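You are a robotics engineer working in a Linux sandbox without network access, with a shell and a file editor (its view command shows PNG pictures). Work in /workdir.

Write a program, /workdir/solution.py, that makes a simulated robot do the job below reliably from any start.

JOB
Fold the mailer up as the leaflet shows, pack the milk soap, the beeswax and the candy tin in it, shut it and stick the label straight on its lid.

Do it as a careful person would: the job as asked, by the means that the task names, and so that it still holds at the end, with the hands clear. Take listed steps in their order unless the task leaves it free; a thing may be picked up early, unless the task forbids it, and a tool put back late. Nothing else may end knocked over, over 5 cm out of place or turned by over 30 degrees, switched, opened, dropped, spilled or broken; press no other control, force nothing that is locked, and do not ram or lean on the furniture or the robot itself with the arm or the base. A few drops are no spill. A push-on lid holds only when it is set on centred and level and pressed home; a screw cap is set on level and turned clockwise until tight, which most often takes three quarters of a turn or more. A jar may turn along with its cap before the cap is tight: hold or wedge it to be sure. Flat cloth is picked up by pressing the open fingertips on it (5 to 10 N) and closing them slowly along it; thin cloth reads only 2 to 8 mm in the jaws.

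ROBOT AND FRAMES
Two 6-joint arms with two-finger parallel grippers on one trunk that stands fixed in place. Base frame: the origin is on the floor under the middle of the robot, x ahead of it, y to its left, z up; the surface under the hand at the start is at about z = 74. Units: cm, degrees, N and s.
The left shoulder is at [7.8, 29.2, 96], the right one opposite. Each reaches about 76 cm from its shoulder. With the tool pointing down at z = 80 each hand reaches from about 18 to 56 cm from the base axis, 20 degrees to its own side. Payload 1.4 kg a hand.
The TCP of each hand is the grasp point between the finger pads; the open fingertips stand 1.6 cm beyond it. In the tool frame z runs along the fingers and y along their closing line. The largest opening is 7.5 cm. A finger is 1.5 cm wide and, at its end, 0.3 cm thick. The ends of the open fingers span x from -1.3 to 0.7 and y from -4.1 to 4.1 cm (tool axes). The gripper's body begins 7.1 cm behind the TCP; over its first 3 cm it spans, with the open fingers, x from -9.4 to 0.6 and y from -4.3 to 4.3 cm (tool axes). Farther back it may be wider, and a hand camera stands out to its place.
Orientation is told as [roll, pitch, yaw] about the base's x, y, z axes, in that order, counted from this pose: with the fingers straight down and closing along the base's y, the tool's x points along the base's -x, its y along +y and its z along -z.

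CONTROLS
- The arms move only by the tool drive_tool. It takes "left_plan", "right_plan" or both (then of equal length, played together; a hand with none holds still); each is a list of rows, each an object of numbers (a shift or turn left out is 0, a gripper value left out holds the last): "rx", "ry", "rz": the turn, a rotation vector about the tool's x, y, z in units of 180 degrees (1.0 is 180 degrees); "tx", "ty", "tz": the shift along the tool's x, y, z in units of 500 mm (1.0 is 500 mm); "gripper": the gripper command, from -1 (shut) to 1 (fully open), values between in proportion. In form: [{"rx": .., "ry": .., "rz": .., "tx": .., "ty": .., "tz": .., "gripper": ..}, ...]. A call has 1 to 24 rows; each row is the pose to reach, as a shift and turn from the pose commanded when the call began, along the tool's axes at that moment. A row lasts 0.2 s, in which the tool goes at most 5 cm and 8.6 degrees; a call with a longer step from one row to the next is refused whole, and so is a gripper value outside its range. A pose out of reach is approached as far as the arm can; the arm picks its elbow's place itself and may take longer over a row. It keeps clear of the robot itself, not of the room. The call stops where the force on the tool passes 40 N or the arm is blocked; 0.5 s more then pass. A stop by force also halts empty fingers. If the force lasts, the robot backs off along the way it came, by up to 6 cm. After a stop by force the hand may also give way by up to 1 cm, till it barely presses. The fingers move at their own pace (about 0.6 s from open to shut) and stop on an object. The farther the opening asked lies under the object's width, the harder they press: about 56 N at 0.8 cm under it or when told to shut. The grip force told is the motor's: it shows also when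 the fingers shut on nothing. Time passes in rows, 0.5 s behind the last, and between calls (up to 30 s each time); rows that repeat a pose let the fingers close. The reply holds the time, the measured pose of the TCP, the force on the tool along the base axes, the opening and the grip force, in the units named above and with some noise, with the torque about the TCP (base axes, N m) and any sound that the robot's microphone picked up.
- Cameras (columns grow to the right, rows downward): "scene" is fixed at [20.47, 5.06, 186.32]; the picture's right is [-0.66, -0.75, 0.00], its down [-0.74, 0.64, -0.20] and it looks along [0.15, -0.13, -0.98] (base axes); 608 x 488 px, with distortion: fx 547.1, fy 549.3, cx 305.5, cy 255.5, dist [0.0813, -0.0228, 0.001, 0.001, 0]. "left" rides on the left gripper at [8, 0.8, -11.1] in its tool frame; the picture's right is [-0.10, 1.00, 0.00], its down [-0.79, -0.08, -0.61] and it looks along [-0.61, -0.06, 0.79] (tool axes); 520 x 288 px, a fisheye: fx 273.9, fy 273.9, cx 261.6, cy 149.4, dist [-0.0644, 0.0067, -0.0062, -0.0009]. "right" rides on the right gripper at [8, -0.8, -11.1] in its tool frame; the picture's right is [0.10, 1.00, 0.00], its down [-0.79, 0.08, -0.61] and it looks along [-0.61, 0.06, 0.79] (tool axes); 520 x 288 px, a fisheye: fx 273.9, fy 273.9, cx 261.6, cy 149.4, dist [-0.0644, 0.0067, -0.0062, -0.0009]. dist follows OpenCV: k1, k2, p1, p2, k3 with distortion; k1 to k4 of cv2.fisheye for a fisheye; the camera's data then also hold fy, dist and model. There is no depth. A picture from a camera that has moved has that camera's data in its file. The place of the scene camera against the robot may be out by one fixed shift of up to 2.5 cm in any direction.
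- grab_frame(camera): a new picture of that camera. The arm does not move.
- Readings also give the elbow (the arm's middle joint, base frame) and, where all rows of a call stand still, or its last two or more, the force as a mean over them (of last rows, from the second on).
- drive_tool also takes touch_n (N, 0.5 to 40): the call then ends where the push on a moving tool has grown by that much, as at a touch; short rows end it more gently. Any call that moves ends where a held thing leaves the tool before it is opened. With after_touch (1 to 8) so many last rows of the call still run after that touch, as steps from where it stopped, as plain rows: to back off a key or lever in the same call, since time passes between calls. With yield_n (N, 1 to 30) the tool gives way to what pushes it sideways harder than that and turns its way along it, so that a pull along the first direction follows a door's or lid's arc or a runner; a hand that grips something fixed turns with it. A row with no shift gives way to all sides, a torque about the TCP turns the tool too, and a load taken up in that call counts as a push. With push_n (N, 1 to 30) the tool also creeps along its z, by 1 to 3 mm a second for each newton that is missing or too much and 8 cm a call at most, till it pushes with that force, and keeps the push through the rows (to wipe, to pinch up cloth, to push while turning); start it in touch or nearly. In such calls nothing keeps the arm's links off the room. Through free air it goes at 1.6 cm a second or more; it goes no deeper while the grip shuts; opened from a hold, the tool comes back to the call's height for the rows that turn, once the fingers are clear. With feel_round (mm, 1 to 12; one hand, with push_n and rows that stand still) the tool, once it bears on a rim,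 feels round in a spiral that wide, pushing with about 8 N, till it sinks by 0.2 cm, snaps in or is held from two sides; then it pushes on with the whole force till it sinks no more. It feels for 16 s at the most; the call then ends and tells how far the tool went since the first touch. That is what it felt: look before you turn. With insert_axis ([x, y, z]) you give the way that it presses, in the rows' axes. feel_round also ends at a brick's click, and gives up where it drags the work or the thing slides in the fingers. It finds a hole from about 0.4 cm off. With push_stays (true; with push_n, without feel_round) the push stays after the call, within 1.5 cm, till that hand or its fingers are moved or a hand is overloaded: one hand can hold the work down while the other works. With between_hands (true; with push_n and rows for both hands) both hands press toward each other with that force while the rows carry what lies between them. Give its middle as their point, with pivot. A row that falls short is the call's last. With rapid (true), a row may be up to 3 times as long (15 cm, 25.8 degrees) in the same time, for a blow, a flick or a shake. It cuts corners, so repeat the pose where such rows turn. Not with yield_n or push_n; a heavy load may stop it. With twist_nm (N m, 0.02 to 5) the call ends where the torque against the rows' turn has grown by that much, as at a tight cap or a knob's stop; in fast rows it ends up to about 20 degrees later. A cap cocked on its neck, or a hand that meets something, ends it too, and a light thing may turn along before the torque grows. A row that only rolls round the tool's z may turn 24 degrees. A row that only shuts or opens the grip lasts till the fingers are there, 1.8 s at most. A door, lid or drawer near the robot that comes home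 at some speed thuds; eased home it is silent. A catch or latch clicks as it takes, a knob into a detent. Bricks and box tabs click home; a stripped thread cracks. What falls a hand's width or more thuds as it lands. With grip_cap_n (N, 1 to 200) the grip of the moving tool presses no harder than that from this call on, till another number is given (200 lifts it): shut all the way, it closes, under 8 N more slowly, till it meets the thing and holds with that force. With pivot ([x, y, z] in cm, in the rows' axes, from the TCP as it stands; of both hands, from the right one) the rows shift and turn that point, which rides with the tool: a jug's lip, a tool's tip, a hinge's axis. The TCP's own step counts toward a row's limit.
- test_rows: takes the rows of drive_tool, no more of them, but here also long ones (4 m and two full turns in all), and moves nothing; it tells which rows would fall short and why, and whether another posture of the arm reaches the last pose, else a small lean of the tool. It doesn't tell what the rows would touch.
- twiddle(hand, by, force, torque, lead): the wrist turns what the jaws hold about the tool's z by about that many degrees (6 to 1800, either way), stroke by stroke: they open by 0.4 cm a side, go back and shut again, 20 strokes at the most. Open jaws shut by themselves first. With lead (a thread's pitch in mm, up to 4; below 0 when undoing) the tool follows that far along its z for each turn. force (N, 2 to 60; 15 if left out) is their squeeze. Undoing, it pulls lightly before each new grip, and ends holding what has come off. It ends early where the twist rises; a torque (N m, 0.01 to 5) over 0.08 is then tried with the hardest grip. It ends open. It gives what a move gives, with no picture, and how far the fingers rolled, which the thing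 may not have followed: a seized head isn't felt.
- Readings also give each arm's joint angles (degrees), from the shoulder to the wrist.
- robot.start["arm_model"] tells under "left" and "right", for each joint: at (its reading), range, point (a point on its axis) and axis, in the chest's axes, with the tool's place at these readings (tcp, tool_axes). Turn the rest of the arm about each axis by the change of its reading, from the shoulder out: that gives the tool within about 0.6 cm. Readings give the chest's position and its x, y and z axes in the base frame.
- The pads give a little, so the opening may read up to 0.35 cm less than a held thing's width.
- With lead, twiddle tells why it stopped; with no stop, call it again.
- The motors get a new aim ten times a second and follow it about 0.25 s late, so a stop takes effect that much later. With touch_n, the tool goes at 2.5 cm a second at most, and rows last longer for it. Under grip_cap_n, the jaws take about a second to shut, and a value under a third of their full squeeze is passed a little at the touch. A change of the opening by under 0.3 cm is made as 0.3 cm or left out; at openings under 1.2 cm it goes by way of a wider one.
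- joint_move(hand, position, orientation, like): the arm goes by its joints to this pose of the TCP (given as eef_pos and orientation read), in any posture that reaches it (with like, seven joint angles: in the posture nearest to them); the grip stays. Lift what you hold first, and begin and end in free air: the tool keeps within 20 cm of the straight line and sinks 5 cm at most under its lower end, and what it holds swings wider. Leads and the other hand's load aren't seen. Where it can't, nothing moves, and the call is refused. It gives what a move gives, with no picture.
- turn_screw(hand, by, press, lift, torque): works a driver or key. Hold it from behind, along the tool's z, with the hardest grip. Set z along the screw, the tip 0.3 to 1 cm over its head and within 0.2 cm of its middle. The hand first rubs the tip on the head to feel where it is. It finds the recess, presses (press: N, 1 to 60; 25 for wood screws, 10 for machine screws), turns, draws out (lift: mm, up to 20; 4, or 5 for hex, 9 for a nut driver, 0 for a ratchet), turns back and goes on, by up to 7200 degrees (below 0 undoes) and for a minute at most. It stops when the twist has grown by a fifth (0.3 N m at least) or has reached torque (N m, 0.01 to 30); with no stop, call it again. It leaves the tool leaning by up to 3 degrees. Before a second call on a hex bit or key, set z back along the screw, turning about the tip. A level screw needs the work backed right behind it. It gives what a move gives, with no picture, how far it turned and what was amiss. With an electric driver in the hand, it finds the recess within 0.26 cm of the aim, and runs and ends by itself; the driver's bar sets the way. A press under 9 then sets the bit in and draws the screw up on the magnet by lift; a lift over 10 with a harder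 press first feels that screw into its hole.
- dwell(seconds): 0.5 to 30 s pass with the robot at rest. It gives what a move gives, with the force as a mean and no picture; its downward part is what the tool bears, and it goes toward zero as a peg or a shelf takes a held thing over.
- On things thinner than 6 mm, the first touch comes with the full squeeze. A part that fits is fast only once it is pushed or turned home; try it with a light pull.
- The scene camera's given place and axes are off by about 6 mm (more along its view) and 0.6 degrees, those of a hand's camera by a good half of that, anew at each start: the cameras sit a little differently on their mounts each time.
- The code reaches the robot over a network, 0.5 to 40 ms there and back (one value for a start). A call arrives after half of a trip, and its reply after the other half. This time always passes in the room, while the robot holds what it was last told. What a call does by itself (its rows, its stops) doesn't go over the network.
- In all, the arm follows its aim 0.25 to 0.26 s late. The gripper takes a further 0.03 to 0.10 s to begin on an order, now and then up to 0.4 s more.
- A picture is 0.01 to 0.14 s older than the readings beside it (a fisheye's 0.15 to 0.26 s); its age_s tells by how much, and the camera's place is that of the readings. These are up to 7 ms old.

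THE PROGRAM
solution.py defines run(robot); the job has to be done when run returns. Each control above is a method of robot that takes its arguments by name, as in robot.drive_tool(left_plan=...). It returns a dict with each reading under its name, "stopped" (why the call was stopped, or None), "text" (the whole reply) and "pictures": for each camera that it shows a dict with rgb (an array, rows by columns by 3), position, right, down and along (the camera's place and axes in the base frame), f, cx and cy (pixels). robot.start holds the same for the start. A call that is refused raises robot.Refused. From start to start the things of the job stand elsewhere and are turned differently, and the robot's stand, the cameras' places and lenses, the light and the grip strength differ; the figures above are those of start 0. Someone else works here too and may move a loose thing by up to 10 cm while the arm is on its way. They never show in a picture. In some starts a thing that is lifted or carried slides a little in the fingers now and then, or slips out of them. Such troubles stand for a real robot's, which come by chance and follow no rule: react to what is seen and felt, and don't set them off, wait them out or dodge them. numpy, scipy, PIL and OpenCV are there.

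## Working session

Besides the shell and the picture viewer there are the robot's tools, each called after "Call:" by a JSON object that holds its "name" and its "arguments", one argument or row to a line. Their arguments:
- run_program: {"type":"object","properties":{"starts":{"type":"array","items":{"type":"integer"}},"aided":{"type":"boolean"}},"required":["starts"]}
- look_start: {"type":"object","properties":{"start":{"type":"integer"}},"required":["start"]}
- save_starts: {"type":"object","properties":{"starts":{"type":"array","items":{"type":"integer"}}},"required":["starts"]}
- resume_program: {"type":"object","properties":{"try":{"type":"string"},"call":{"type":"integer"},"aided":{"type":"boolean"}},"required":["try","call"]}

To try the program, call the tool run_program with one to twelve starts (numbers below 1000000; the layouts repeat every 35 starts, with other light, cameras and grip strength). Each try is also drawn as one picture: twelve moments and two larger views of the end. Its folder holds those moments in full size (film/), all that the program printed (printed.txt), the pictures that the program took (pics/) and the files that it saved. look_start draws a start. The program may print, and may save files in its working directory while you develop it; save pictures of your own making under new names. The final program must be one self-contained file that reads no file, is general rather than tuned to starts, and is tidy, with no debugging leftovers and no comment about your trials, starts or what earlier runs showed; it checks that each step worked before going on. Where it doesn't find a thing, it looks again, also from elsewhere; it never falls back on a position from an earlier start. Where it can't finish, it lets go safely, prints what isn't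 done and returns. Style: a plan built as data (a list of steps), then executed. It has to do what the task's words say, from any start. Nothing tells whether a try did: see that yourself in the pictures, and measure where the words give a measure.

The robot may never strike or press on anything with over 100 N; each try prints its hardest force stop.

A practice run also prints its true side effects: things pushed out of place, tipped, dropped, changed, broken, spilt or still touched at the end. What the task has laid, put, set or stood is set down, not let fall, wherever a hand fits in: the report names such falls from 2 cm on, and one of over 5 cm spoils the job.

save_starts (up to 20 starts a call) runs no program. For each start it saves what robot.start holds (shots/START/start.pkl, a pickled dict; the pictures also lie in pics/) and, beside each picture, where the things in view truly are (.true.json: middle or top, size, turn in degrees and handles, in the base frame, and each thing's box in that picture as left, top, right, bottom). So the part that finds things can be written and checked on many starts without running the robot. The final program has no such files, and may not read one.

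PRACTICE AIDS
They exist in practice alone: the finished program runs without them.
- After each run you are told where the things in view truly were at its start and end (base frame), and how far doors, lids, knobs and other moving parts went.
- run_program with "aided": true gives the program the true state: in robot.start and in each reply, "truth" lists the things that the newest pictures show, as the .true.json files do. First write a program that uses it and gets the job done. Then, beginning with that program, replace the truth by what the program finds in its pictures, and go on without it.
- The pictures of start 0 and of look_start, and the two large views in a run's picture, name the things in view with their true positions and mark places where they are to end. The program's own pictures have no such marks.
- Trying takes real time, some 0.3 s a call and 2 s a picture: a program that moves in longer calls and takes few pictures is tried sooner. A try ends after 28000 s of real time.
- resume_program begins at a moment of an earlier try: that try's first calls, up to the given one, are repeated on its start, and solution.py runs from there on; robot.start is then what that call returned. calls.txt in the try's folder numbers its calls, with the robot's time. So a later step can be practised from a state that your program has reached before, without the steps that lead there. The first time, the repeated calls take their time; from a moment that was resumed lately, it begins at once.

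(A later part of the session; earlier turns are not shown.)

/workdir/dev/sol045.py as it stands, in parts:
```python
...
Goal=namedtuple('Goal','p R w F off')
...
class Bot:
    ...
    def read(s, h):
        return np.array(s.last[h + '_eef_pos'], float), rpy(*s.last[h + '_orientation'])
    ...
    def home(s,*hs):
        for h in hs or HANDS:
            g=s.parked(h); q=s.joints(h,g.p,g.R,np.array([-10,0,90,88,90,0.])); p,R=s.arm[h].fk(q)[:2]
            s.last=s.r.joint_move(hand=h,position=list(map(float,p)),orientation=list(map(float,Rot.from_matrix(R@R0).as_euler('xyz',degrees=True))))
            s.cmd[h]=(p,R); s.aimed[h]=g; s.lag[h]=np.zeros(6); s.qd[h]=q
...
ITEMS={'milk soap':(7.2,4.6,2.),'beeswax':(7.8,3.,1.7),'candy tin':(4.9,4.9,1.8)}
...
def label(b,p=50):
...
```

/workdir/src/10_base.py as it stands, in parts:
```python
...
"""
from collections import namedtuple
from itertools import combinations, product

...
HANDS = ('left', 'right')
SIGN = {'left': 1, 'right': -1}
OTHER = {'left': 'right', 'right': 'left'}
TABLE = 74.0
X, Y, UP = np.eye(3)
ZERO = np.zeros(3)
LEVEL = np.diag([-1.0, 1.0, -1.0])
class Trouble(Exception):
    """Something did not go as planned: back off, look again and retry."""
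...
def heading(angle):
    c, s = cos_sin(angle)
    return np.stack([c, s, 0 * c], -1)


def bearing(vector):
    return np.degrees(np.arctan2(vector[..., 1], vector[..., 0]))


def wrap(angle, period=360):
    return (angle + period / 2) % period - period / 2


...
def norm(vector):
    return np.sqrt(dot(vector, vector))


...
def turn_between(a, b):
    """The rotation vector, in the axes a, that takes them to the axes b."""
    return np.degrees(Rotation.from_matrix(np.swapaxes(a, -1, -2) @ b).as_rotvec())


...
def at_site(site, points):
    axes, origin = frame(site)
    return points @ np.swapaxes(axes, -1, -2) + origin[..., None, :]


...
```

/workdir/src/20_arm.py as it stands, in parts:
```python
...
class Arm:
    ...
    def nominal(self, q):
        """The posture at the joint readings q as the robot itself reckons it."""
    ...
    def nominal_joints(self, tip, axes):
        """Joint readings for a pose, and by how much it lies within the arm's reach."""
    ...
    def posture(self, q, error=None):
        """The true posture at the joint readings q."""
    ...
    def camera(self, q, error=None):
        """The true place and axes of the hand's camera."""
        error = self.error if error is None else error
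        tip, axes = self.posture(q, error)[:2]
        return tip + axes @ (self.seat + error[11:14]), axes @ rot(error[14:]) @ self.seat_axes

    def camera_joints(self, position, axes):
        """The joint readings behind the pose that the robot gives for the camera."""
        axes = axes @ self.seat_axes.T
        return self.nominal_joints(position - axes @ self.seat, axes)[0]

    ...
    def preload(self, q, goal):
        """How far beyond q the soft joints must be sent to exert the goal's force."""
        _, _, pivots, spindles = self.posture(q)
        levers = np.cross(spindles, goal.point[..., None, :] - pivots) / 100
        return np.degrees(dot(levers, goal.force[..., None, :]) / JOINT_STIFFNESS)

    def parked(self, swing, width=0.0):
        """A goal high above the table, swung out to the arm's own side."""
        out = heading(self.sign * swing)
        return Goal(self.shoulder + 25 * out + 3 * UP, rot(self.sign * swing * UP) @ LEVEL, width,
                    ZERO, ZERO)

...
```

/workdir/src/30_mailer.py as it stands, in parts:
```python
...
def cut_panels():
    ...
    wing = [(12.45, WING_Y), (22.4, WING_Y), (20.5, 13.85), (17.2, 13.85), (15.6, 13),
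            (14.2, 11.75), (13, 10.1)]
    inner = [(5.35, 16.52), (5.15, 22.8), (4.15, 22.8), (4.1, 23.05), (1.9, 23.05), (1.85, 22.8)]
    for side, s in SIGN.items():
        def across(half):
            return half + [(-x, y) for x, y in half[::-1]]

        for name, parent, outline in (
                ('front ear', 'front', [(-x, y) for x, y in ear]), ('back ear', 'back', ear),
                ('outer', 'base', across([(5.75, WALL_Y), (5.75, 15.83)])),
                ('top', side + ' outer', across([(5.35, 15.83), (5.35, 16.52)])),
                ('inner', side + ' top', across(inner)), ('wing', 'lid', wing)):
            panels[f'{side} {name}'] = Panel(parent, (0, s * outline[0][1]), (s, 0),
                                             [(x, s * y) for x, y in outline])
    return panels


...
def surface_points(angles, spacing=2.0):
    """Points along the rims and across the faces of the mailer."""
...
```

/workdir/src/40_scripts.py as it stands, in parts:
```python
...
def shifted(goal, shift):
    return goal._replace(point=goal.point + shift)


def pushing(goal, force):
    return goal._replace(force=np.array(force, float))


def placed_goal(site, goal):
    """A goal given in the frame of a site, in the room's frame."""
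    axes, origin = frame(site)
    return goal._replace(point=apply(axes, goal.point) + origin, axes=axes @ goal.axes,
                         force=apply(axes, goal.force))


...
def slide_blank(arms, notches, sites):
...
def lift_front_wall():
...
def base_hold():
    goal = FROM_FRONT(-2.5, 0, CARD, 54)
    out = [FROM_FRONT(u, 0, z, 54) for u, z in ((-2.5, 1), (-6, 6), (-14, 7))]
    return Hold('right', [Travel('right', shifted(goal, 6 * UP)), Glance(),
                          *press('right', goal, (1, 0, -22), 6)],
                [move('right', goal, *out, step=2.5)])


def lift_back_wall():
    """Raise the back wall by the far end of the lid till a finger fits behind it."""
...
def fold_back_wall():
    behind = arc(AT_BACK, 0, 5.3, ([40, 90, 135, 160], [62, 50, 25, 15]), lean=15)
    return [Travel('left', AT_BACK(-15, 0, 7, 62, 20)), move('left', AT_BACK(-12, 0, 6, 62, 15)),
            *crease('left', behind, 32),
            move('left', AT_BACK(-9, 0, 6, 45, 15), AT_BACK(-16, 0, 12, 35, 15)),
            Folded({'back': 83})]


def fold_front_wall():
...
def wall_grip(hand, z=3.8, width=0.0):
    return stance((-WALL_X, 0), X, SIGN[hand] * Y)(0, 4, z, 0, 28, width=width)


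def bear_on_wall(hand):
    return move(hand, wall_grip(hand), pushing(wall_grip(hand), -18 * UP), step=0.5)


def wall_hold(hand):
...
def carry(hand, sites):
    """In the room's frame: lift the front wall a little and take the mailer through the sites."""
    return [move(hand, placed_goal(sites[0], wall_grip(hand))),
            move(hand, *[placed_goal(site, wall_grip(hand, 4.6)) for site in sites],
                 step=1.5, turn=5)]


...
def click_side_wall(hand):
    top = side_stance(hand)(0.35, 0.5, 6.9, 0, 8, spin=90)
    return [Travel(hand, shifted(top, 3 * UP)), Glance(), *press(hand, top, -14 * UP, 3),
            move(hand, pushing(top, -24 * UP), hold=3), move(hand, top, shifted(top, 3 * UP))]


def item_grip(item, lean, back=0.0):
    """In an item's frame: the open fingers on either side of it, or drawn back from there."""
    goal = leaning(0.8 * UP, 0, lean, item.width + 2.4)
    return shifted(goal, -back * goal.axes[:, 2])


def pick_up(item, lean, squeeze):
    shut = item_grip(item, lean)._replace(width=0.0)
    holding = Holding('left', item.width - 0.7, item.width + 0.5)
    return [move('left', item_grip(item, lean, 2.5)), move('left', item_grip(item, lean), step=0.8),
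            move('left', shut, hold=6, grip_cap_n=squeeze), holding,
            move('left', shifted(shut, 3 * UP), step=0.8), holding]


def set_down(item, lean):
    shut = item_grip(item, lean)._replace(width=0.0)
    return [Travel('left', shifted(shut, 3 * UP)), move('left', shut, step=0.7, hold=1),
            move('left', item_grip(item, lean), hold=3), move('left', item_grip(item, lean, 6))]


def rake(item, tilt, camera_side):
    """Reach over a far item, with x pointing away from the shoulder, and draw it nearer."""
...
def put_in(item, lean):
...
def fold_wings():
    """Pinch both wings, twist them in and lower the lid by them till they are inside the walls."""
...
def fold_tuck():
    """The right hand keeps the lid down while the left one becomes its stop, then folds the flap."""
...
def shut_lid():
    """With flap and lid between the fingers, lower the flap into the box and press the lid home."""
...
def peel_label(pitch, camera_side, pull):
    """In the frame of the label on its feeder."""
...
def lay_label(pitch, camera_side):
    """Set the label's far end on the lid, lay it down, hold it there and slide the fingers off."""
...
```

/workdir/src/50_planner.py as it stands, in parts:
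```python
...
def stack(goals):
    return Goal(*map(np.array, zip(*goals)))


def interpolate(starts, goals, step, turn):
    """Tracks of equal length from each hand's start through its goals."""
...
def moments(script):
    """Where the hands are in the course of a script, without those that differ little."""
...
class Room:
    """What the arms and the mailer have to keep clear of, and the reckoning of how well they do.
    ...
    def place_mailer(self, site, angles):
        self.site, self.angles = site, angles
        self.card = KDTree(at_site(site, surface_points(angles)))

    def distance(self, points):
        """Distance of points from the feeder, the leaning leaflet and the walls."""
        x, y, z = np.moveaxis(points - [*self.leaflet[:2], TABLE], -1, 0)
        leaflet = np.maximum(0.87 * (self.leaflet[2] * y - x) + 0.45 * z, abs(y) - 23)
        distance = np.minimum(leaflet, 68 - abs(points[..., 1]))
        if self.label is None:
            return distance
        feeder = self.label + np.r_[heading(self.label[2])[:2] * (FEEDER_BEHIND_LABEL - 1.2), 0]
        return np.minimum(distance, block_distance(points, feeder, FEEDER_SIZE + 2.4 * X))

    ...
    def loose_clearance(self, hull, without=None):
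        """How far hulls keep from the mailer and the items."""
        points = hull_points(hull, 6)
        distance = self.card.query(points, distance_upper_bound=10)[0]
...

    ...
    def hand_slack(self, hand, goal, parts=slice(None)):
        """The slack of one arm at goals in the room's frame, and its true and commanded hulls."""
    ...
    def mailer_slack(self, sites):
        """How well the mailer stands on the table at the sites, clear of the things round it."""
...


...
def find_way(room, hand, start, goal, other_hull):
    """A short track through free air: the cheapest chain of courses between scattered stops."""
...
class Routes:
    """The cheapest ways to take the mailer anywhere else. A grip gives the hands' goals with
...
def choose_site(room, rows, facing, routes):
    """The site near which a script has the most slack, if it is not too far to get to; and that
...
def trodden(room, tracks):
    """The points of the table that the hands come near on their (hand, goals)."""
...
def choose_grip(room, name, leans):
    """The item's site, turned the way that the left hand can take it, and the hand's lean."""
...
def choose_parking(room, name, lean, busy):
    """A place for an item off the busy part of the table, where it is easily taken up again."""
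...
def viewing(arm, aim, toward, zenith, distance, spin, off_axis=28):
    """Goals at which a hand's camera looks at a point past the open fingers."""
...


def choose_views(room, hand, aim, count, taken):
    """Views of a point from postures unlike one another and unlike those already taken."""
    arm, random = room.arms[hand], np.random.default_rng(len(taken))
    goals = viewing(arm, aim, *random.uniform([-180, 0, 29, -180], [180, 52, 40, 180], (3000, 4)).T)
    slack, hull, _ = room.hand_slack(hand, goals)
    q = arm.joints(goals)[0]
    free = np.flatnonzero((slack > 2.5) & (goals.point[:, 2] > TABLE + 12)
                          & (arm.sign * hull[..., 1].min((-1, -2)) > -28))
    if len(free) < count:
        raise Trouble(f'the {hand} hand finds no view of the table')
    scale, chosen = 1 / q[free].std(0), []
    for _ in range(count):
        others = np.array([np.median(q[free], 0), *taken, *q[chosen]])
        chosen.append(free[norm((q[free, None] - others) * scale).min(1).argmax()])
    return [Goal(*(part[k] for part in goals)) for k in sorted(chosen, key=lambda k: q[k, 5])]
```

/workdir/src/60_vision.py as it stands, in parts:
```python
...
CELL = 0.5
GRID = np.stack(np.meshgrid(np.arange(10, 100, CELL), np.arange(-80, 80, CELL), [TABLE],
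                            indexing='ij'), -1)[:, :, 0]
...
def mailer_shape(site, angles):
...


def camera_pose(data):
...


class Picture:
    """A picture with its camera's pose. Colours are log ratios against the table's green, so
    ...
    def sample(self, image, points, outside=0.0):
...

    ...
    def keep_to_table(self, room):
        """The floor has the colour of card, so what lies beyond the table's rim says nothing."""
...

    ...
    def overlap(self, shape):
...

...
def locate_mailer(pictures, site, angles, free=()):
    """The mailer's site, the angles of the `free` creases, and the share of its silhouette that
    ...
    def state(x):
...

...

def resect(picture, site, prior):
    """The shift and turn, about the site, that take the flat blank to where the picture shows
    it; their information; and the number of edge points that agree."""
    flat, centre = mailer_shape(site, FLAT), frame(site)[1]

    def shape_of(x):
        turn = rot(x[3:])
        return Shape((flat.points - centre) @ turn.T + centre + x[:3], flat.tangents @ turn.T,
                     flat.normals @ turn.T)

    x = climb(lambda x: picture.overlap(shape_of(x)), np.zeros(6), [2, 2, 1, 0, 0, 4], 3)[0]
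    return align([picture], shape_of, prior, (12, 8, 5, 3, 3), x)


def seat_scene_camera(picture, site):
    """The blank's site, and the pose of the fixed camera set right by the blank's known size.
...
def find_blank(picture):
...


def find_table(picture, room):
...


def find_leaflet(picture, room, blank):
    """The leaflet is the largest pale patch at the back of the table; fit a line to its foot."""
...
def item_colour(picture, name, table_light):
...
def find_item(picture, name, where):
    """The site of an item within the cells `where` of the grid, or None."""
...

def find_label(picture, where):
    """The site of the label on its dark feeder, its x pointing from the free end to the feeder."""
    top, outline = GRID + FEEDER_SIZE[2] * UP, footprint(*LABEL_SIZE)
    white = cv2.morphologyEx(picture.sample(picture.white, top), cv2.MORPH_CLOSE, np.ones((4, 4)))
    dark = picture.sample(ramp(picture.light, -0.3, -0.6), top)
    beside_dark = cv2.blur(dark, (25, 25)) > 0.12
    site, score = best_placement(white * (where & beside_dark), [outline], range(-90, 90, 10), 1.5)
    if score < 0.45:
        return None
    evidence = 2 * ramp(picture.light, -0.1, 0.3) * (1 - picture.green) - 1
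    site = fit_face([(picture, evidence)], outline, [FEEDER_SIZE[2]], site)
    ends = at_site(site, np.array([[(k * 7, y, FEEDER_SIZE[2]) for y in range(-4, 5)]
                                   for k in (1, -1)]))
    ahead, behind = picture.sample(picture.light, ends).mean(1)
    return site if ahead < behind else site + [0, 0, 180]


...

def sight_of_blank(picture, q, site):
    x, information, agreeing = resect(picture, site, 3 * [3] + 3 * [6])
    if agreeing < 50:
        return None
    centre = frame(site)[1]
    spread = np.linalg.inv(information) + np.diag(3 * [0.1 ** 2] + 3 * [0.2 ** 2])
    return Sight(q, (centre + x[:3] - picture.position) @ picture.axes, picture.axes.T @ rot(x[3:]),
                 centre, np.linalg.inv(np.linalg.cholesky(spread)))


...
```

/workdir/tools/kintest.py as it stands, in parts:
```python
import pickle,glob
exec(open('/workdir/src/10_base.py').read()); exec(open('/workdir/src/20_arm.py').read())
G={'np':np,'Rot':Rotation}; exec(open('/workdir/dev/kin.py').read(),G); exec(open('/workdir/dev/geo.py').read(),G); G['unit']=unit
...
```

View /workdir/dev/v.jpg

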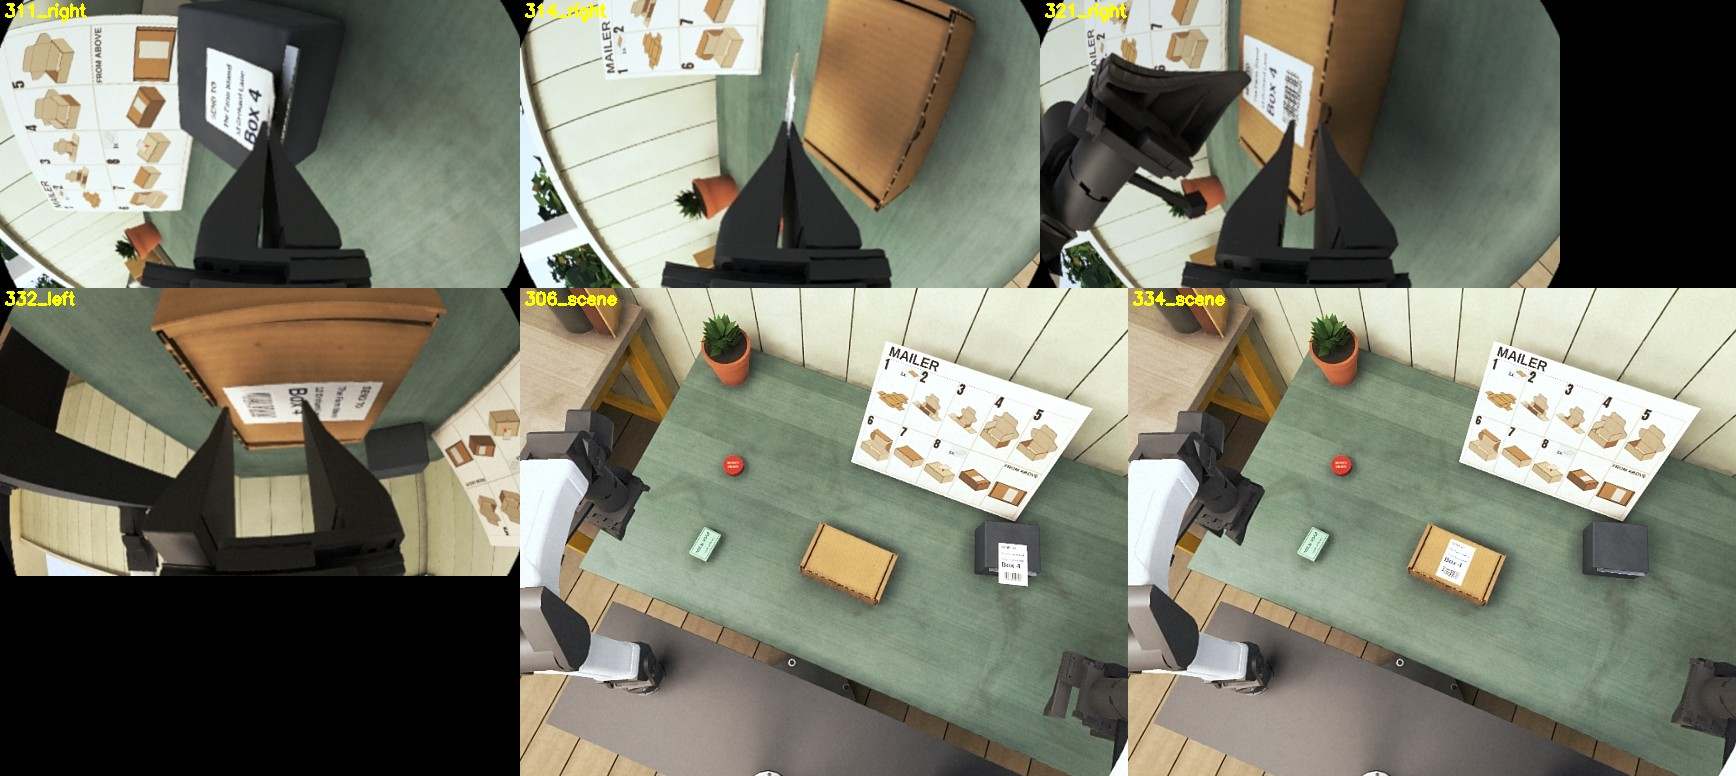

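```bash
cd /workdir && cat > src/70_robot.py <<'E'
# ---------------------------------------------------------------- driving

ROW_KEYS = ('tx', 'ty', 'tz', 'rx', 'ry', 'rz', 'gripper')
ROWS_A_CALL, ROW_SHIFT, ROW_TURN = 24, 4.7, 8.1


class Rig:
    """The robot itself: turns tracks of goals into its rows, and its frames into Pictures."""

    def __init__(self, robot, arms):
        self.robot, self.arms, self.reply, self.heard = robot, arms, robot.start, ''
        self.scene_pose = camera_pose(robot.start['pictures']['scene'])
        self.sent, self.aimed, self.lag = {}, {}, {}
        for hand, arm in arms.items():
            tip, axes = self.reading(hand)
            position, view = camera_pose(robot.start['pictures'][hand])
            arm.seat, arm.seat_axes = (position - tip) @ axes, axes.T @ view
            self.adopt_reading(hand)

    def reading(self, hand):
        turn = Rotation.from_euler('xyz', self.reply[hand + '_orientation'], degrees=True)
        axes = turn.as_matrix() @ LEVEL
        return self.reply[hand + '_eef_pos'] + FINGERTIP * axes[:, 2], axes

    def opening(self, hand):
        return self.reply[hand + '_grip_width']

    def joints(self, hand):
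        return self.arms[hand].nominal_joints(*self.reading(hand))[0]

    def contact(self, hand):
        """Where the point of contact of the hand's last goal truly is."""
        tip, axes = self.arms[hand].posture(self.joints(hand))[:2]
        return tip + axes @ self.aimed[hand].offset

    def hull(self, hand):
        return self.arms[hand].hull(self.arms[hand].posture(self.joints(hand)), self.opening(hand))

    def adopt(self, hand, q):
        """Take these joint readings as the ones commanded."""
        width = self.aimed[hand].width if hand in self.aimed else self.opening(hand)
        self.aimed[hand] = Goal(*self.arms[hand].posture(q)[:2], width, ZERO, ZERO)
        self.sent[hand], self.lag[hand] = q, np.zeros(6)

    def adopt_reading(self, hand):
        self.adopt(hand, self.joints(hand))

    def call(self, control, **arguments):
        try:
            reply = getattr(self.robot, control)(**arguments)
        except self.robot.Refused as refusal:
            raise Trouble(f'the robot refused: {refusal}') from refusal
        self.reply = {**self.reply, **reply}
        self.heard += reply.get('heard') or ''
        short = [line for line in reply['text'].splitlines()
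                 if 'short by' in line or 'out of reach' in line]
        if reply['stopped'] or short:
            for hand in HANDS:
                self.adopt_reading(hand)
            raise Trouble(reply['stopped'] or short[0])
        return reply

    def synchronise(self, hand):
        """Rows count from the commanded pose, which is unknown at first and after a stop."""
        q = np.clip(self.sent[hand], JOINT_RANGE[0] + 2, JOINT_RANGE[1] - 2)
        tip, axes = self.arms[hand].nominal(q)[:2]
        orientation = Rotation.from_matrix(axes @ LEVEL).as_euler('xyz', degrees=True)
        self.call('joint_move', hand=hand, position=(tip - FINGERTIP * axes[:, 2]).tolist(),
                  orientation=orientation.tolist(), like=list(self.reply[hand + '_joint angles']))
        self.adopt(hand, q)

    def commands(self, hand, track):
        """The joint aims, from the present one on, that make the soft joints follow a track."""
        arm, goals, lags = self.arms[hand], stack([self.aimed[hand], *track]), [self.lag[hand]]
        q = arm.joints(goals)[0]
        for change in np.diff(q, axis=0):
            lags.append(np.clip(lags[-1] + 3 * change, -JOINT_FRICTION, JOINT_FRICTION))
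        self.aimed[hand], self.lag[hand] = track[-1], lags[-1]
        return np.r_[[self.sent[hand]], np.clip(q + arm.preload(q, goals) + lags, *JOINT_RANGE)[1:]]

    def tool_poses(self, hand, q):
        tip, axes = self.arms[hand].nominal(q)[:2]
        return tip - FINGERTIP * axes[..., 2], axes

    def follow(self, tracks, **options):
        """Play tracks of equal length, with as many rows between their goals as it takes."""
        aims, counts = {hand: self.commands(hand, track) for hand, track in tracks.items()}, []
        for hand, q in aims.items():
            tcp, axes = self.tool_poses(hand, q)
            counts += [norm(np.diff(tcp, axis=0)) / ROW_SHIFT, abs(np.diff(q, axis=0)).max(1) / 9,
                       norm(turn_between(axes[:-1], axes[1:])) / ROW_TURN]
        rows = [(k, share) for k, count in enumerate(np.max(counts, 0).astype(int) + 1)
                for share in np.arange(1, count + 1) / count]
        for first in range(0, len(rows), ROWS_A_CALL):
            index, share = map(np.array, zip(*rows[first:first + ROWS_A_CALL]))
            plans = {}
            for hand, q in aims.items():
                q = np.r_[[self.sent[hand]], q[index] + share[:, None] * (q[index + 1] - q[index])]
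                tcp, axes = self.tool_poses(hand, q)
                grip = np.clip([tracks[hand][k].width / 3.75 - 1 for k in index], -1, 1)
                values = np.c_[(tcp[1:] - tcp[0]) @ axes[0] / 50,
                               turn_between(axes[0], axes[1:]) / 180, grip]
                plans[hand + '_plan'] = [dict(zip(ROW_KEYS, row)) for row in values.tolist()]
                self.sent[hand] = q[-1]
            self.call('drive_tool', **plans, **options)

    def move(self, entry, site=None):
        """Play a Move whose goals are given in the frame of a site, or else of the room."""
        goals = {hand: [goal if site is None else placed_goal(site, goal) for goal in goals]
                 for hand, goals in entry.goals.items()}
        tracks = interpolate(self.aimed, goals, entry.step, entry.turn)
        self.follow({hand: track + entry.hold * track[-1:] for hand, track in tracks.items()},
                    **entry.options)

    def frame(self, camera):
        """A camera's frame and its true pose; for a hand's camera also the joint readings."""
        if camera == 'scene':
            return self.call('grab_frame', camera=camera)['pictures'][camera], self.scene_pose, None
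        self.call('dwell', seconds=0.6)
        data = self.call('grab_frame', camera=camera)['pictures'][camera]
        q = self.arms[camera].camera_joints(*camera_pose(data))
        return data, self.arms[camera].camera(q), q


E
cat > src/80_job.py <<'E'
# ---------------------------------------------------------------- the job

RESTING, STOWED = 45, 85   # how far an arm swings out: clear of the mailer, or of the whole table
BOX_LEANS = (30, 26, 34, 22, 38)
ANY_LEAN = range(0, 51, 5)


class Job:
    """What is known of the room, and the actions of the plan. Each action checks its result and
    raises Trouble if it is wanting; called again, it goes on from the state that it finds."""

    def __init__(self, robot):
        self.room = Room()
        self.rig = Rig(robot, self.room.arms)
        self.sights = {hand: [] for hand in HANDS}
        self.holder, self.carried, self.packed, self.clicked = None, None, [], []
        self.loose, self.tries = (), 0

    # ------------------------------------------------------------ moving

    def travel(self, hand, goal):
        start = self.rig.aimed[hand]
        if norm(goal.point - start.point) + norm(turn_between(goal.axes, start.axes)) > 0.5:
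            self.rig.follow({hand: find_way(self.room, hand, start, goal, self.rig.hull(OTHER[hand]))})

    def park(self, hand, swing=RESTING):
        self.travel(hand, self.room.arms[hand].parked(swing, self.rig.aimed[hand].width))

    def rest(self):
        """Park the hands that hold nothing and are not parked yet."""
        for hand in HANDS:
            if SIGN[hand] * self.rig.aimed[hand].point[1] < 45 or self.rig.aimed[hand].point[2] < 95:
                if not (self.holder and self.holder.hand == hand):
                    self.park(hand)

    def play(self, script, site):
        """Play a script that is written in the frame of a site (None: of the room)."""
        for entry in script:
            match entry:
                case Move():
                    self.rig.move(entry, site)
                case Travel(hand, None):
                    self.park(hand)
                case Travel(hand, goal):
                    self.travel(hand, goal if site is None else placed_goal(site, goal))
                case Scoop():
                    self.scoop(entry, site)
                case Wait(seconds):
                    self.rig.call('dwell', seconds=seconds)
                case Folded(angles):
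                    self.room.place_mailer(self.room.site, {**self.room.angles, **angles})
                case Glance():
                    self.glance()
                case Holding(hand, least, most) if not least <= self.rig.opening(hand) <= most:
                    raise Trouble(f'the {hand} hand is {self.rig.opening(hand)} cm open')

    def scoop(self, entry, site):
        """A pad that has lost the edge jumps ahead as the hand rolls back."""
        for _ in range(4):
            self.play(entry.bite, site)
            before = self.rig.contact(entry.hand)
            self.rig.move(entry.roll, site)
            if (self.rig.contact(entry.hand) - before) @ frame(site)[0] @ entry.ahead < 1.4:
                return
            self.rig.move(entry.undo, site)
        raise Trouble('the finger does not get under the card')

    def hold(self, holder):
        """Change to this hold on the mailer, or to none."""
        if self.holder is not holder:
            if self.holder:
                self.play(self.holder.leave, self.room.site)
                self.holder = None
            self.rest()
            if holder:
                self.play(holder.take, self.room.site)
                self.holder = holder

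    def back_off(self):
        """After trouble: put down what is carried, open the fingers, draw back and park."""
        self.holder = None
        for hand in HANDS:
            for action in (self.unload, self.draw_back, self.park, self.rig.synchronise):
                try:
                    action(hand)
                except Trouble as trouble:
                    print(f'Backing off the {hand} hand: {trouble}')

    def unload(self, hand):
        goal = pushing(self.rig.aimed[hand], ZERO)
        if hand == 'left' and self.carried in ITEMS:
            self.carried = None
            if self.rig.opening(hand) > 2:
                lowered = shifted(goal, UP * (TABLE + 0.9 - goal.point[2]))
                self.rig.move(move(hand, lowered, step=0.8, touch_n=20))

    def draw_back(self, hand):
        goal = pushing(self.rig.aimed[hand], ZERO)
        if goal.point[2] < TABLE + 22 and not (hand == 'right' and self.carried == 'label'):
            opened = goal._replace(width=min(self.rig.opening(hand) + 1.2, 7.5))
            self.rig.move(move(hand, goal, opened, hold=2))
            self.rig.move(move(hand, shifted(opened, UP - 6 * goal.axes[:, 2]), step=1.5))

    # ------------------------------------------------------------ looking

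    def picture(self, camera):
        data, pose, _ = self.rig.frame(camera)
        picture = Picture(data, *pose)
        picture.keep_to_table(self.room)
        return picture

    def look(self, picture=None):
        """Find the mailer and its loose creases anew; if it is not where it was, search for it."""
        room, picture = self.room, picture or self.picture('scene')
        found = locate_mailer([picture], room.site, room.angles, self.loose)
        if found[2] > 0.08:
            found = min(found, locate_mailer([picture], search_mailer(picture, room.site, room.angles),
                                             room.angles, self.loose), key=lambda state: state[2])
        if found[2] > 0.25:
            raise Trouble('the mailer does not look as it should')
        room.place_mailer(*found[:2])

    def glance(self):
        """Someone may have moved the mailer while the arm was on its way."""
        site, _, doubt = locate_mailer([self.picture('scene')], self.room.site, self.room.angles)
        if norm((site - self.room.site) / [1.2, 1.2, 5]) > 1 or doubt > 0.25:
            raise Trouble('the mailer has moved')

    def sighted(self, picture, name):
        room = self.room
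        x, y = GRID[..., 0] - room.near, GRID[..., 1]
        where = (x > 0) & (x < 50) & (y > room.right) & (y < room.left) & (room.off_leaflet(GRID) > 1)
        if name == 'label':
            return find_label(picture, where)
        return find_item(picture, name, where & (norm(GRID[..., :2] - room.site[:2]) > 9))

    def find(self, name, picture):
        """A thing's site from the scene camera's picture, or else from a hand's camera."""
        hand, site = 'right' if name == 'label' else 'left', self.sighted(picture, name)
        for x, y in product((12, 32), (38, 14)):
            if site is None:
                self.travel(hand, overlook(self.room, hand, [self.room.near + x, SIGN[hand] * y, TABLE]))
                site = self.sighted(self.picture(hand), name)
        if site is None:
            raise Trouble(f'the {name} is nowhere to be seen')
        return site

    def find_items(self):
        """Find the mailer and the items that are still on the table."""
        self.park('left', STOWED + 20 * (self.tries % 2))
        picture = self.picture('scene')
        self.look(picture)
        self.room.items = {name: self.find(name, picture) for name in ITEMS if name not in self.packed}

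    def survey(self):
        room, rig = self.room, self.rig
        for hand in HANDS:
            rig.synchronise(hand)
        for hand in sorted(HANDS, key=lambda hand: -SIGN[hand] * rig.aimed[hand].point[1]):
            self.park(hand, STOWED + (0, 20, -20)[self.tries % 3])
        data = rig.frame('scene')[0]
        picture = Picture(data, *camera_pose(data))
        find_table(picture, room)
        picture.keep_to_table(room)
        site, rig.scene_pose, agreeing = seat_scene_camera(picture, find_blank(picture)[0])
        if agreeing < 80:
            raise Trouble('the blank is not to be seen')
        room.place_mailer(site, FLAT)
        picture = Picture(data, *rig.scene_pose)
        find_table(picture, room)
        find_leaflet(picture, room, site)
        room.label = self.find('label', picture)
        room.items = {name: self.find(name, picture) for name in ITEMS}

    def calibrate(self, views):
        """Learn how each arm's readings are off from its camera's views of the flat blank."""
        for hand, arm in self.room.arms.items():
            site, sights = self.room.site, []
            middle = at_site(site, 5 * X[None])[0]
            for goal in choose_views(self.room, hand, middle, views + self.tries,
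                                     [sight.q for sight in self.sights[hand]]):
                self.travel(hand, goal)
                data, pose, q = self.rig.frame(hand)
                sights.append(sight_of_blank(data, pose, q, self.room))
            self.park(hand)
            self.look()
            if norm((self.room.site - site) / [0.5, 0.5, 1.5]) > 1:
                raise Trouble('the blank has moved')
            self.sights[hand] += filter(None, sights)
            if len(self.sights[hand]) < 3 or calibrate(arm, self.sights[hand]) < 0.7 * len(self.sights[hand]):
                self.sights[hand] = []
                raise Trouble(f'the views of the {hand} hand do not agree')
            self.rig.adopt(hand, self.rig.sent[hand])

    # ------------------------------------------------------------ folding

    def bring(self, facing, scripts):
        """Take the mailer to where the hands can play these scripts, and clear the items away."""
        room, rows, enough = self.room, [row for script in scripts for row in moments(script)], 0.4
        self.loose = ()
        for _ in range(6):
            if min(room.slack(rows, room.site).min(), room.mailer_slack(room.site[None])[0]) >= enough:
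                return self.clear_way(rows, [room.site], [])
            notches = [] if room.angles else [pair[::way] for pair in NOTCHES for way in (1, -1)]
            grips = [partial(in_notches, room.arms, pair, out=1) for pair in notches] or [
                lambda sites, hand=hand: {hand: placed_goal(sites, wall_grip(hand))} for hand in HANDS]
            routes = Routes(room, grips)
            target, slack = choose_site(room, rows, facing, routes)
            enough = min(slack - 0.6, 0.0)
            if slack < -1.2:
                raise Trouble('there is no room for the next folds')
            legs = routes.legs(target)
            self.clear_way(rows, np.concatenate([sites for _, sites in legs]),
                           [pair for grip, sites in legs for pair in grips[grip](sites).items()])
            grip, sites = legs[0]
            if notches:
                self.play(slide_blank(room.arms, notches[grip], sites), None)
                room.place_mailer(sites[-1], room.angles)
            else:
                self.hold(WALL_HOLD[HANDS[grip]])
                self.play(carry(HANDS[grip], sites), None)
                room.place_mailer(sites[-1], room.angles)
                self.play([bear_on_wall(HANDS[grip])], room.site)
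            self.rest()
            self.look()
        raise Trouble('the mailer does not get to its place')

    def fold(self, holder, script, least):
        """Play a script under a hold, unless its creases already stand at their `least` angles."""
        def wanting():
            return [name for name, angle in least.items() if self.room.angles.get(name, 0) < angle]

        if wanting():
            self.hold(holder)
            self.loose = tuple({*least, 'front', 'back'})
            self.play(script, self.room.site)
            self.rest()
            self.look()
            if wanting():
                raise Trouble(f'the {wanting()[0]} stands at only {self.room.angles[wanting()[0]]:.0f} degrees')

    def click(self, hand):
        """Press a rolled wall till its tabs are heard to click home."""
        if hand not in self.clicked:
            self.hold(None)
            self.look()
            self.play(click_side_wall(hand), self.room.site)
            self.rest()
            self.loose = ('back', hand + ' outer')
            self.look()
            if 'click' not in self.rig.heard:
                raise Trouble(f'the {hand} wall did not click')
            self.clicked.append(hand)
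            self.rig.heard = ''

    # ------------------------------------------------------------ the items

    def clear_way(self, rows, sites, tracks):
        """Move the items that lie where the mailer or the hands will pass, or behind the mailer."""
        room = self.room
        tracks = tracks + [(hand, placed_goal(sites[-1], stack([row[hand] for row in rows if hand in row])))
                           for hand in HANDS]
        card = at_site(sites, surface_points(room.angles, 3.0)).reshape(-1, 3)
        behind = GRID[::4, ::4][GRID[::4, ::4, 1] < sites[-1][1] + 14]
        busy = KDTree(np.r_[trodden(room, tracks), card[card[:, 2] < TABLE + 3], behind][:, :2])
        for _ in range(2 * len(room.items)):
            names = [name for name, site in room.items.items()
                     if busy.query(site[:2])[0] < ITEMS[name].length / 2 + 1.5
                     and norm(choose_parking(room, name, 30, busy) - site) > 0]
            if not names:
                return
            self.hold(None)
            self.relocate(min(names, key=lambda name: choose_grip(room, name, ANY_LEAN) is None), busy)

    def take(self, name, site, lean):
        """Pick up an item, checking its place from just above it."""
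        item = ITEMS[name]
        self.play([Travel('left', item_grip(item, lean, 8))], site)
        seen = self.sighted(self.picture('left'), name)
        if seen is None:
            seen = self.sighted(self.picture('scene'), name)
        if seen is not None:
            change = np.r_[seen[:2] - site[:2], (item.length != item.width) * wrap(seen[2] - site[2], 180)]
            if norm(change / [3, 3, 25]) > 1:
                raise Trouble(f'the {name} has moved')
            site = site + change
        self.carried = name
        del self.room.items[name]
        self.play(pick_up(item, lean, 15 + 8 * self.tries), site)

    def relocate(self, name, busy):
        """Put an item where it is out of the way and easy to take; a far one is drawn nearer."""
        room, item = self.room, ITEMS[name]
        grip = choose_grip(room, name, ANY_LEAN)
        if grip:
            parking = choose_parking(room, name, grip[1], busy)
            self.take(name, *grip)
            self.play(set_down(item, grip[1]), parking)
            self.carried, room.items[name] = None, parking
        else:
            site = np.r_[room.items[name][:2], bearing(room.items[name] - room.arms['left'].shoulder)]
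            scripts = [rake(item, *way) for way in product((25, 35, 45, 55, 62), (1, -1))]
            self.play(max(scripts, key=lambda script: min(room.slack(moments(script), site).min(), 0.3)), site)
        self.find_items()

    def pack(self, name):
        room = self.room
        self.hold(None)
        self.find_items()
        if name in self.packed:
            return
        for _ in range(3):
            grip = choose_grip(room, name, BOX_LEANS)
            if grip:
                break
            self.relocate(name, room.surroundings())
        else:
            raise Trouble(f'the {name} is out of reach')
        self.take(name, *grip)
        self.play(put_in(ITEMS[name], grip[1]), room.site)
        self.carried = None
        self.packed.append(name)

    # ------------------------------------------------------------ lid and label

    def shut(self):
        self.find_items()
        self.fold(None, CLOSING, {'lid': 80})

    def stick_label(self):
        room = self.room
        self.loose = ()
        self.park('right', STOWED)
        picture = self.picture('scene')
        self.look(picture)
        if self.carried != 'label':
            room.label = self.find('label', picture)
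        laying = {side: max((lay_label(pitch, side) for pitch in (35, 30, 42)),
                            key=lambda script: min(room.slack(moments(script), room.site).min(), 0.2))
                  for side in (-1, 1)}
        ways = list(product((50, 42, 58, 34, 66, 74), (-1, 1), (8, 4, 1)))
        lay_slack = {side: room.slack(moments(script), room.site).min() for side, script in laying.items()}
        pitch, side, pull = max(ways, key=lambda way: min(
            room.slack(moments(peel_label(*way)), room.label, PAST_FINGERS).min(), lay_slack[way[1]], 0.3))
        approach, *peel = peel_label(pitch, side, pull)
        self.play([approach], room.label)
        seen = self.sighted(self.picture('right'), 'label')
        if seen is not None:
            change = np.r_[seen[:2] - room.label[:2], wrap(seen[2] - room.label[2], 180)]
            if norm(change / [2, 2, 12]) > 1:
                raise Trouble('the label has moved')
            room.label = room.label + change
        self.play(peel, room.label)
        self.carried = 'label'
        self.play(laying[side], room.site)
        self.carried = None

    def press_label(self):
        self.rest()
        self.look()
        self.play(press_label(), self.room.site)
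        self.rest()
        self.look()


# ---------------------------------------------------------------- the plan

# `action` is a method of Job; after a failure the plan goes on from so many steps `back`.
Step = namedtuple('Step', 'name action arguments back', defaults=((), 0))
TRIES = 5

BASE_HOLD = base_hold()
WALL_HOLD = {hand: wall_hold(hand) for hand in HANDS}
END_WALLS = [lift_front_wall(), BASE_HOLD.take + lift_back_wall() + fold_back_wall(),
             fold_front_wall()]
CLOSING = fold_wings() + fold_tuck() + shut_lid()


def side_steps(hand):
    holder = WALL_HOLD[OTHER[hand]]
    ears, back, lift, roll = scripts = [write(hand) for write in (
        fold_ears, right_back_wall, lift_side_wall, roll_side_wall)]
    return [
        Step(f'place the mailer for its {hand} side', Job.bring,
             (0, [sum(scripts, holder.take), click_side_wall(hand)])),
        Step(f'fold the {hand} ears in', Job.fold,
             (holder, ears, {hand + ' front ear': 45, hand + ' back ear': 45})),
        Step('stand the back wall upright', Job.fold, (holder, back, {'back': 80})),
        Step(f'lift the {hand} wall', Job.fold, (holder, lift, {hand + ' outer': 25})),
        Step(f'roll the {hand} wall over the ears', Job.fold,
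             (holder, roll, {hand + ' outer': 80, hand + ' top': 45}), back=2),
        Step(f'click the {hand} wall home', Job.click, (hand,), back=1)]


PLAN = [
    Step('find the blank, the items and the label', Job.survey),
    Step('calibrate the arms', Job.calibrate, (4,)),
    Step('turn the blank across the table', Job.bring, (90, END_WALLS)),
    Step('calibrate the arms again', Job.calibrate, (5,)),
    Step('lift the front wall', Job.fold, (None, lift_front_wall(), {'front': 12})),
    Step('lift the back wall', Job.fold, (BASE_HOLD, lift_back_wall(), {'back': 30})),
    Step('fold the back wall up', Job.fold, (BASE_HOLD, fold_back_wall(), {'back': 75})),
    Step('fold the front wall up', Job.fold, (None, fold_front_wall(), {'front': 72})),
    *side_steps('right'),
    *side_steps('left'),
    Step('place the box for closing', Job.bring, (0, [CLOSING, lay_label(35, -1) + press_label()])),
    *[Step(f'pack the {name}', Job.pack, (name,)) for name in ITEMS],
    Step('shut the lid with its wings and flap inside', Job.shut),
    Step('stick the label on the lid', Job.stick_label),
    Step('press the label down', Job.press_label)]


def run(robot):
    job, failures, index = Job(robot), Counter(), 0
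    while index < len(PLAN) and failures[index] < TRIES:
        step, job.tries = PLAN[index], failures[index]
        try:
            if job.upset:
                job.take_stock()
            step.action(job, *step.arguments)
            index += 1
        except Trouble as trouble:
            print(f'Trouble in "{step.name}": {trouble}')
            failures[index] += 1
            job.back_off()
            if failures[index] < TRIES:
                index -= step.back
    if index < len(PLAN):
        print('Not done:', '; '.join(step.name for step in PLAN[index:]))
    else:
        print('The mailer is folded, packed, shut and labelled.')
E
python3 - <<'E'
p='/workdir/src/80_job.py'; s=open(p).read()
s=s.replace("self.loose, self.tries = (), 0","self.loose, self.tries, self.upset = (), 0, False")
s=s.replace("""        self.holder = None
        for hand in HANDS:
            for action""","""        self.holder, self.upset = None, self.room.site is not None
        for hand in HANDS:
            for action""")
s=s.replace('''    def survey(self):''','''    def take_stock(self):
        """After trouble: see how things stand. An item that slipped may have landed in the box."""
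        self.park('left', STOWED)
        picture = self.picture('scene')
        self.look(picture)
        self.packed += [name for name in ITEMS if name not in self.packed and len(self.clicked) == 2
                        and shows_in_box(picture, name, self.room.site)]
        self.room.items = {name: self.find(name, picture) for name in ITEMS if name not in self.packed}
        self.upset = False

    def survey(self):''')
open(p,'w').write(s)
p='/workdir/src/10_base.py'; s=open(p).read()
s=s.replace("from collections import namedtuple\n","from collections import Counter, namedtuple\nfrom functools import partial\n")
open(p,'w').write(s)

p='/workdir/src/50_planner.py'; s=open(p).read()
s=s.replace('''    def distance(self, points):
        """Distance of points from the feeder, the leaning leaflet and the walls."""
        x, y, z = np.moveaxis(points - [*self.leaflet[:2], TABLE], -1, 0)
        leaflet = np.maximum(0.87 * (self.leaflet[2] * y - x) + 0.45 * z, abs(y) - 23)
        distance = np.minimum(leaflet, 68 - abs(points[..., 1]))
''','''    def surroundings(self):
        """The part of the table that the mailer and the hands round it take up."""
        return KDTree(self.site[:2] + 14 * heading(np.arange(0, 360, 10.0))[:, :2])

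    def off_leaflet(self, points):
        x, y, z = np.moveaxis(points - [*self.leaflet[:2], TABLE], -1, 0)
        return np.maximum(0.87 * (self.leaflet[2] * y - x) + 0.45 * z, abs(y) - 23)

    def distance(self, points):
        """Distance of points from the feeder, the leaning leaflet and the walls."""
        distance = np.minimum(self.off_leaflet(points), 68 - abs(points[..., 1]))
''')
s=s.replace('''def choose_views(''','''def overlook(room, hand, aim):
    """A view from well above a point."""
    ways = np.array(list(product(range(-90, 91, 30), (10, 25, 40, 55), [42], range(-180, 180, 30))))
    goals = viewing(room.arms[hand], np.array(aim), *ways.T, off_axis=20)
    slack, hull, _ = room.hand_slack(hand, goals)
    best = np.argmax(np.minimum(slack, room.loose_clearance(hull) - 2).clip(max=2) - ways[:, 1] / 100)
    return Goal(*(part[best] for part in goals))


def choose_views(''')
open(p,'w').write(s)

p='/workdir/src/60_vision.py'; s=open(p).read()
s=s.replace('''def resect(picture, site, prior):''','''def search_mailer(picture, site, angles):
    """The likeliest site of a mailer that has been pushed or turned a good way."""
    changes = product(range(-12, 13, 4), range(-12, 13, 4), range(-40, 41, 20))
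    return site + max(changes, key=lambda change: picture.overlap(mailer_shape(site + change, angles)))


def resect(picture, site, prior):''')
s=s.replace('''def sight_of_blank(picture, q, site):
    x, information, agreeing = resect(picture, site, 3 * [3] + 3 * [6])
    if agreeing < 50:
        return None
    centre = frame(site)[1]''','''def sight_of_blank(data, pose, q, room):
    picture = Picture(data, *pose)
    picture.keep_to_table(room)
    x, information, agreeing = resect(picture, room.site, 3 * [3] + 3 * [6])
    if agreeing < 50:
        return None
    centre = frame(room.site)[1]''')
s=s.replace('''def find_label(picture, where):''','''def shows_in_box(picture, name, site):
    floor = at_site(site, np.array(list(product(np.arange(-5, 5.1, CELL), np.arange(-8, 8.1, CELL), [1.8]))))
    return picture.sample(item_colour(picture, name, -np.inf), floor[None]).sum() * CELL ** 2 > 4


def find_label(picture, where):''')
open(p,'w').write(s)
E
sed -n 1,60p dev/dry.py | cut -c1-220; grep -h "short\|out of reach" runs/*/printed.txt | cut -c1-260 | sort | uniq | head
```

```text
import sys,pickle,numpy as np,cv2,inspect
src=open('/workdir/solution.py').read(); G={}; exec(src,G); [exec(open('/workdir/dev/'+n+'.py').read(),G) for n in ('geo','card','viz')]; IMS=[]; SHOW=[int(a) for a in sys.argv[2:]]
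rv,lg,rpy,Rot,R0=G['rv'],G['lg'],G['rpy'],G['Rot'],G['R0']
import os; MD=eval(os.environ.get('MD','None'))
AN=eval(os.environ.get('AN','{}')); CR=G['CR']
def grid(pl):
    pl=np.array(pl,np.float32); g=[(x,y) for x in np.arange(-13,30,1.) for y in np.arange(-23,24,1.) if cv2.pointPolygonTest(pl,(x,y),False)>0]
    for a,b in zip(pl,np.roll(pl,1,0)): g+=list(np.linspace(a,b,int(np.linalg.norm(a-b))+2))
    return np.c_[np.array(g),np.zeros(len(g))]
GR={n:grid(p[3]) for n,p in G['PANELS'].items() if n!='base'}
NAMES='fin slant back bar motor bodyS bodyC brk cam wr j5 j4 fore fin slant back bar'.split()
def where():
    return '/'.join('%s:%d'%(f.function,f.lineno) for f in inspect.stack(0)[::-1] if f.filename=='<string>' and f.function not in ('run','go','do','play','<lambda>'))
class Fake:
    class Refused(Exception): pass
    def __init__(s,st):
        s.start=st; s.L=dict(st); s.L['truth']=[dict(name='mailer',centre=[MD[0],MD[1],74.1],yaw=MD[2]-90,tilt=0)] if MD else []; s.arm={h:G['Arm'](st['arm_model'][h]) for h in('left','right')}; s.n=0
        s.P={h:(np.array(st[h+'_eef_pos']),rpy(*st[h+'_orientation'])) for h in s.arm}; s.said=set()
    def drive_tool(s,**a):
        L=dict(s.L); n=max(len(a.get(h+'_plan',[])) for h in s.arm); P0=dict(s.P); s.n+=1; worst=dict(gap=99,body=99,margin=99,table=99,feeder=99); who=None; b=BOT[0]
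        T=G['placed'](b.ang); PT={k:(g@T[k][0].T+T[k][1]) for k,g in GR.items()}; PT={k:p@b.M[1].T+b.M[0] for k,p in PT.items() if p[:,2].max()>1}; card={}
        for i in range(n):
            C={}
            for h,A in s.arm.items():
                q=np.array(L[h+'_joint angles'])[A.idx]
                if h+'_plan' in a:
                    p0,Ra=P0[h]; r={**dict.fromkeys(('tx','ty','tz','rx','ry','rz'),0),**a[h+'_plan'][i]}
                    p=p0+Ra@[r['tx'],r['ty'],r['tz']]*50; R=Ra@rv(np.array([r['rx'],r['ry'],r['rz']])*180); q,e=A.ik(p,R,q)
                    if np.linalg.norm(p-s.P[h][0])>5 or np.linalg.norm(lg(R.T@s.P[h][1]))>8.6: print('call',s.n,'STEP TOO LONG',h)
                    if 'gripper' in r: L[h+'_grip_width']=3.75*(r['gripper']+1)
                    s.P[h]=(p,R); L[h+'_eef_pos']=list(p); L[h+'_orientation']=list(Rot.from_matrix(R@R0).as_euler('xyz',degrees=True)); L[h+'_joint angles']=list(np.insert(q,2,0))
                    worst['margin']=min(worst['margin'],A.margin(q))
                    qd,wd=b.trace[h].pop(0) if b.trace[h] else (b.qd[h],3); c=G['capsules'](A,h,qd+G['CAL'][h][:6],wd)+G['CAL'][h][12:15]
                    worst['table']=min(worst['table'],(c[4:13,:,2]-74-CR[4:13,None]).min())
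                    P=(c[:,:1]+(c[:,1:]-c[:,:1])*np.linspace(0,1,9)[:,None]-[59.4,-30.2,77.7])@rv([0,0,-74]); worst['feeder']=min(worst['feeder'],(np.linalg.norm(np.maximum(abs(P)-[6,6,3.8],0),axis=-1)-CR[:,None]).min())
                    for k,p in PT.items():
                        d=c[:,1]-c[:,0]; t=np.clip(((p[:,None]-c[:,0])*d).sum(-1)/((d*d).sum(-1)+1e-9),0,1); e=(np.linalg.norm(p[:,None]-c[:,0]-t[...,None]*d,axis=-1)-CR).min(0)-.14
                        if k in b.free: continue
                        j=e.argmin()
                        if e[j]<.3: card[h[0],k]=min(card.get((h[0],k),(9,)),(round(float(e[j]),1),NAMES[j]))
                c=C[h]=G['capsules'](A,h,q,L[h+'_grip_width'])
                worst['body']=min(worst['body'],(np.maximum(c[...,0]-16.6,c[...,2]-86)-CR[:,None]).min())
            g=G['gap'](C['left'],C['right'])
            if g.min()<worst['gap']: worst['gap']=g.min(); who=np.unravel_index(g.argmin(),g.shape)
        o=['%s %.1f'%(k,v) for (k,v),m in zip(worst.items(),(1,1,2,.3,1.5)) if v<m]
        if worst['gap']<1: o.append(NAMES[who[0]]+'-'+NAMES[who[1]])
        o+=['%s.%s>%s %.1f'%(h,v[1],k,v[0]) for (h,k),v in card.items()]
        if o: print(s.n,where(),'; '.join(o))
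        if s.n in SHOW: IMS.append(G['draw']({h:G['capsules'](s.arm[h],h,b.qd[h]+G['CAL'][h][:6],b.aimed[h].w)+G['CAL'][h][12:15] for h in s.arm},{**b.ang,**AN.get(s.n,{})},b.M,title=str(s.n)))
        L['time']=round(L['time']+n*.2+.5,1); L['text']='time'; s.L=L; return L
    def joint_move(s,hand,position,orientation):
        L=dict(s.L); h=hand; s.P[h]=(np.array(position),rpy(*orientation)); L[h+'_eef_pos']=position; L[h+'_orientation']=orientation; L[h+'_joint angles']=list(np.insert(s.arm[h].ik(*s.P[h])[0],2,0)); s.L=L; return L
    def grab_frame(s,camera): return s.L
    def dwell(s,seconds): return s.L
seen=[0]; BOT=[]; _i=G['Bot'].__init__
def _j(s,*a): _i(s,*a); BOT.append(s)
G['Bot'].__init__=_j; G['Bot'].save=lambda s,n:None
def pr(*a,**k):
    if a and a[0]=='UNREACHABLE':
        seen[0]+=1
  >> ["right hand out of reach, approached as far as the arm can: row 1 (row 1: the arm would meet the robot's body; short by 1.1 cm and 0.0 degrees)", 'stops so far: 7, the hardest at 66 N']
  >> ["right hand out of reach, approached as far as the arm can: row 1 (row 1: the arm would meet the robot's body; short by 1.2 cm and 1.0 degrees)", 'stops so far: 7, the hardest at 66 N']
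  >> ["right hand out of reach, approached as far as the arm can: row 1 (row 1: the arm would meet the robot's body; short by 1.3 cm and 0.0 degrees)", 'stops so far: 7, the hardest at 66 N']
  >> ["right hand out of reach, approached as far as the arm can: row 1 (row 1: the arm would meet the robot's body; short by 1.4 cm and 0.0 degrees)", 'stops so far: 7, the hardest at 66 N']
  >> ["right hand out of reach, approached as far as the arm can: row 1 (row 1: the arm would meet the robot's body; short by 1.4 cm and 0.0 degrees)", 'stops so far: 8, the hardest at 66 N', 'stopped in row 2 (left hand): the force on the tool passed its limi
  >> ["right hand out of reach, approached as far as the arm can: row 10 (row 10: the arm would meet the robot's body; short by 1.5 cm and 2.0 degrees)"]
  >> ["right hand out of reach, approached as far as the arm can: row 2 (row 2: the arm would meet the robot's body; short by 0.6 cm and 1.0 degrees)", 'stops so far: 8, the hardest at 66 N']
  >> ["right hand out of reach, approached as far as the arm can: row 2 (row 2: the arm would meet the robot's body; short by 1.4 cm and 0.0 degrees)"]
  >> ["right hand out of reach, approached as far as the arm can: row 3 (row 3: the arm would meet the robot's body; short by 0.4 cm and 1.0 degrees)"]
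  >> ["right hand out of reach, approached as far as the arm can: row 4 (row 4: the arm would meet the robot's body; short by 1.5 cm and 0.0 degrees)", 'stops so far: 7, the hardest at 66 N']
```

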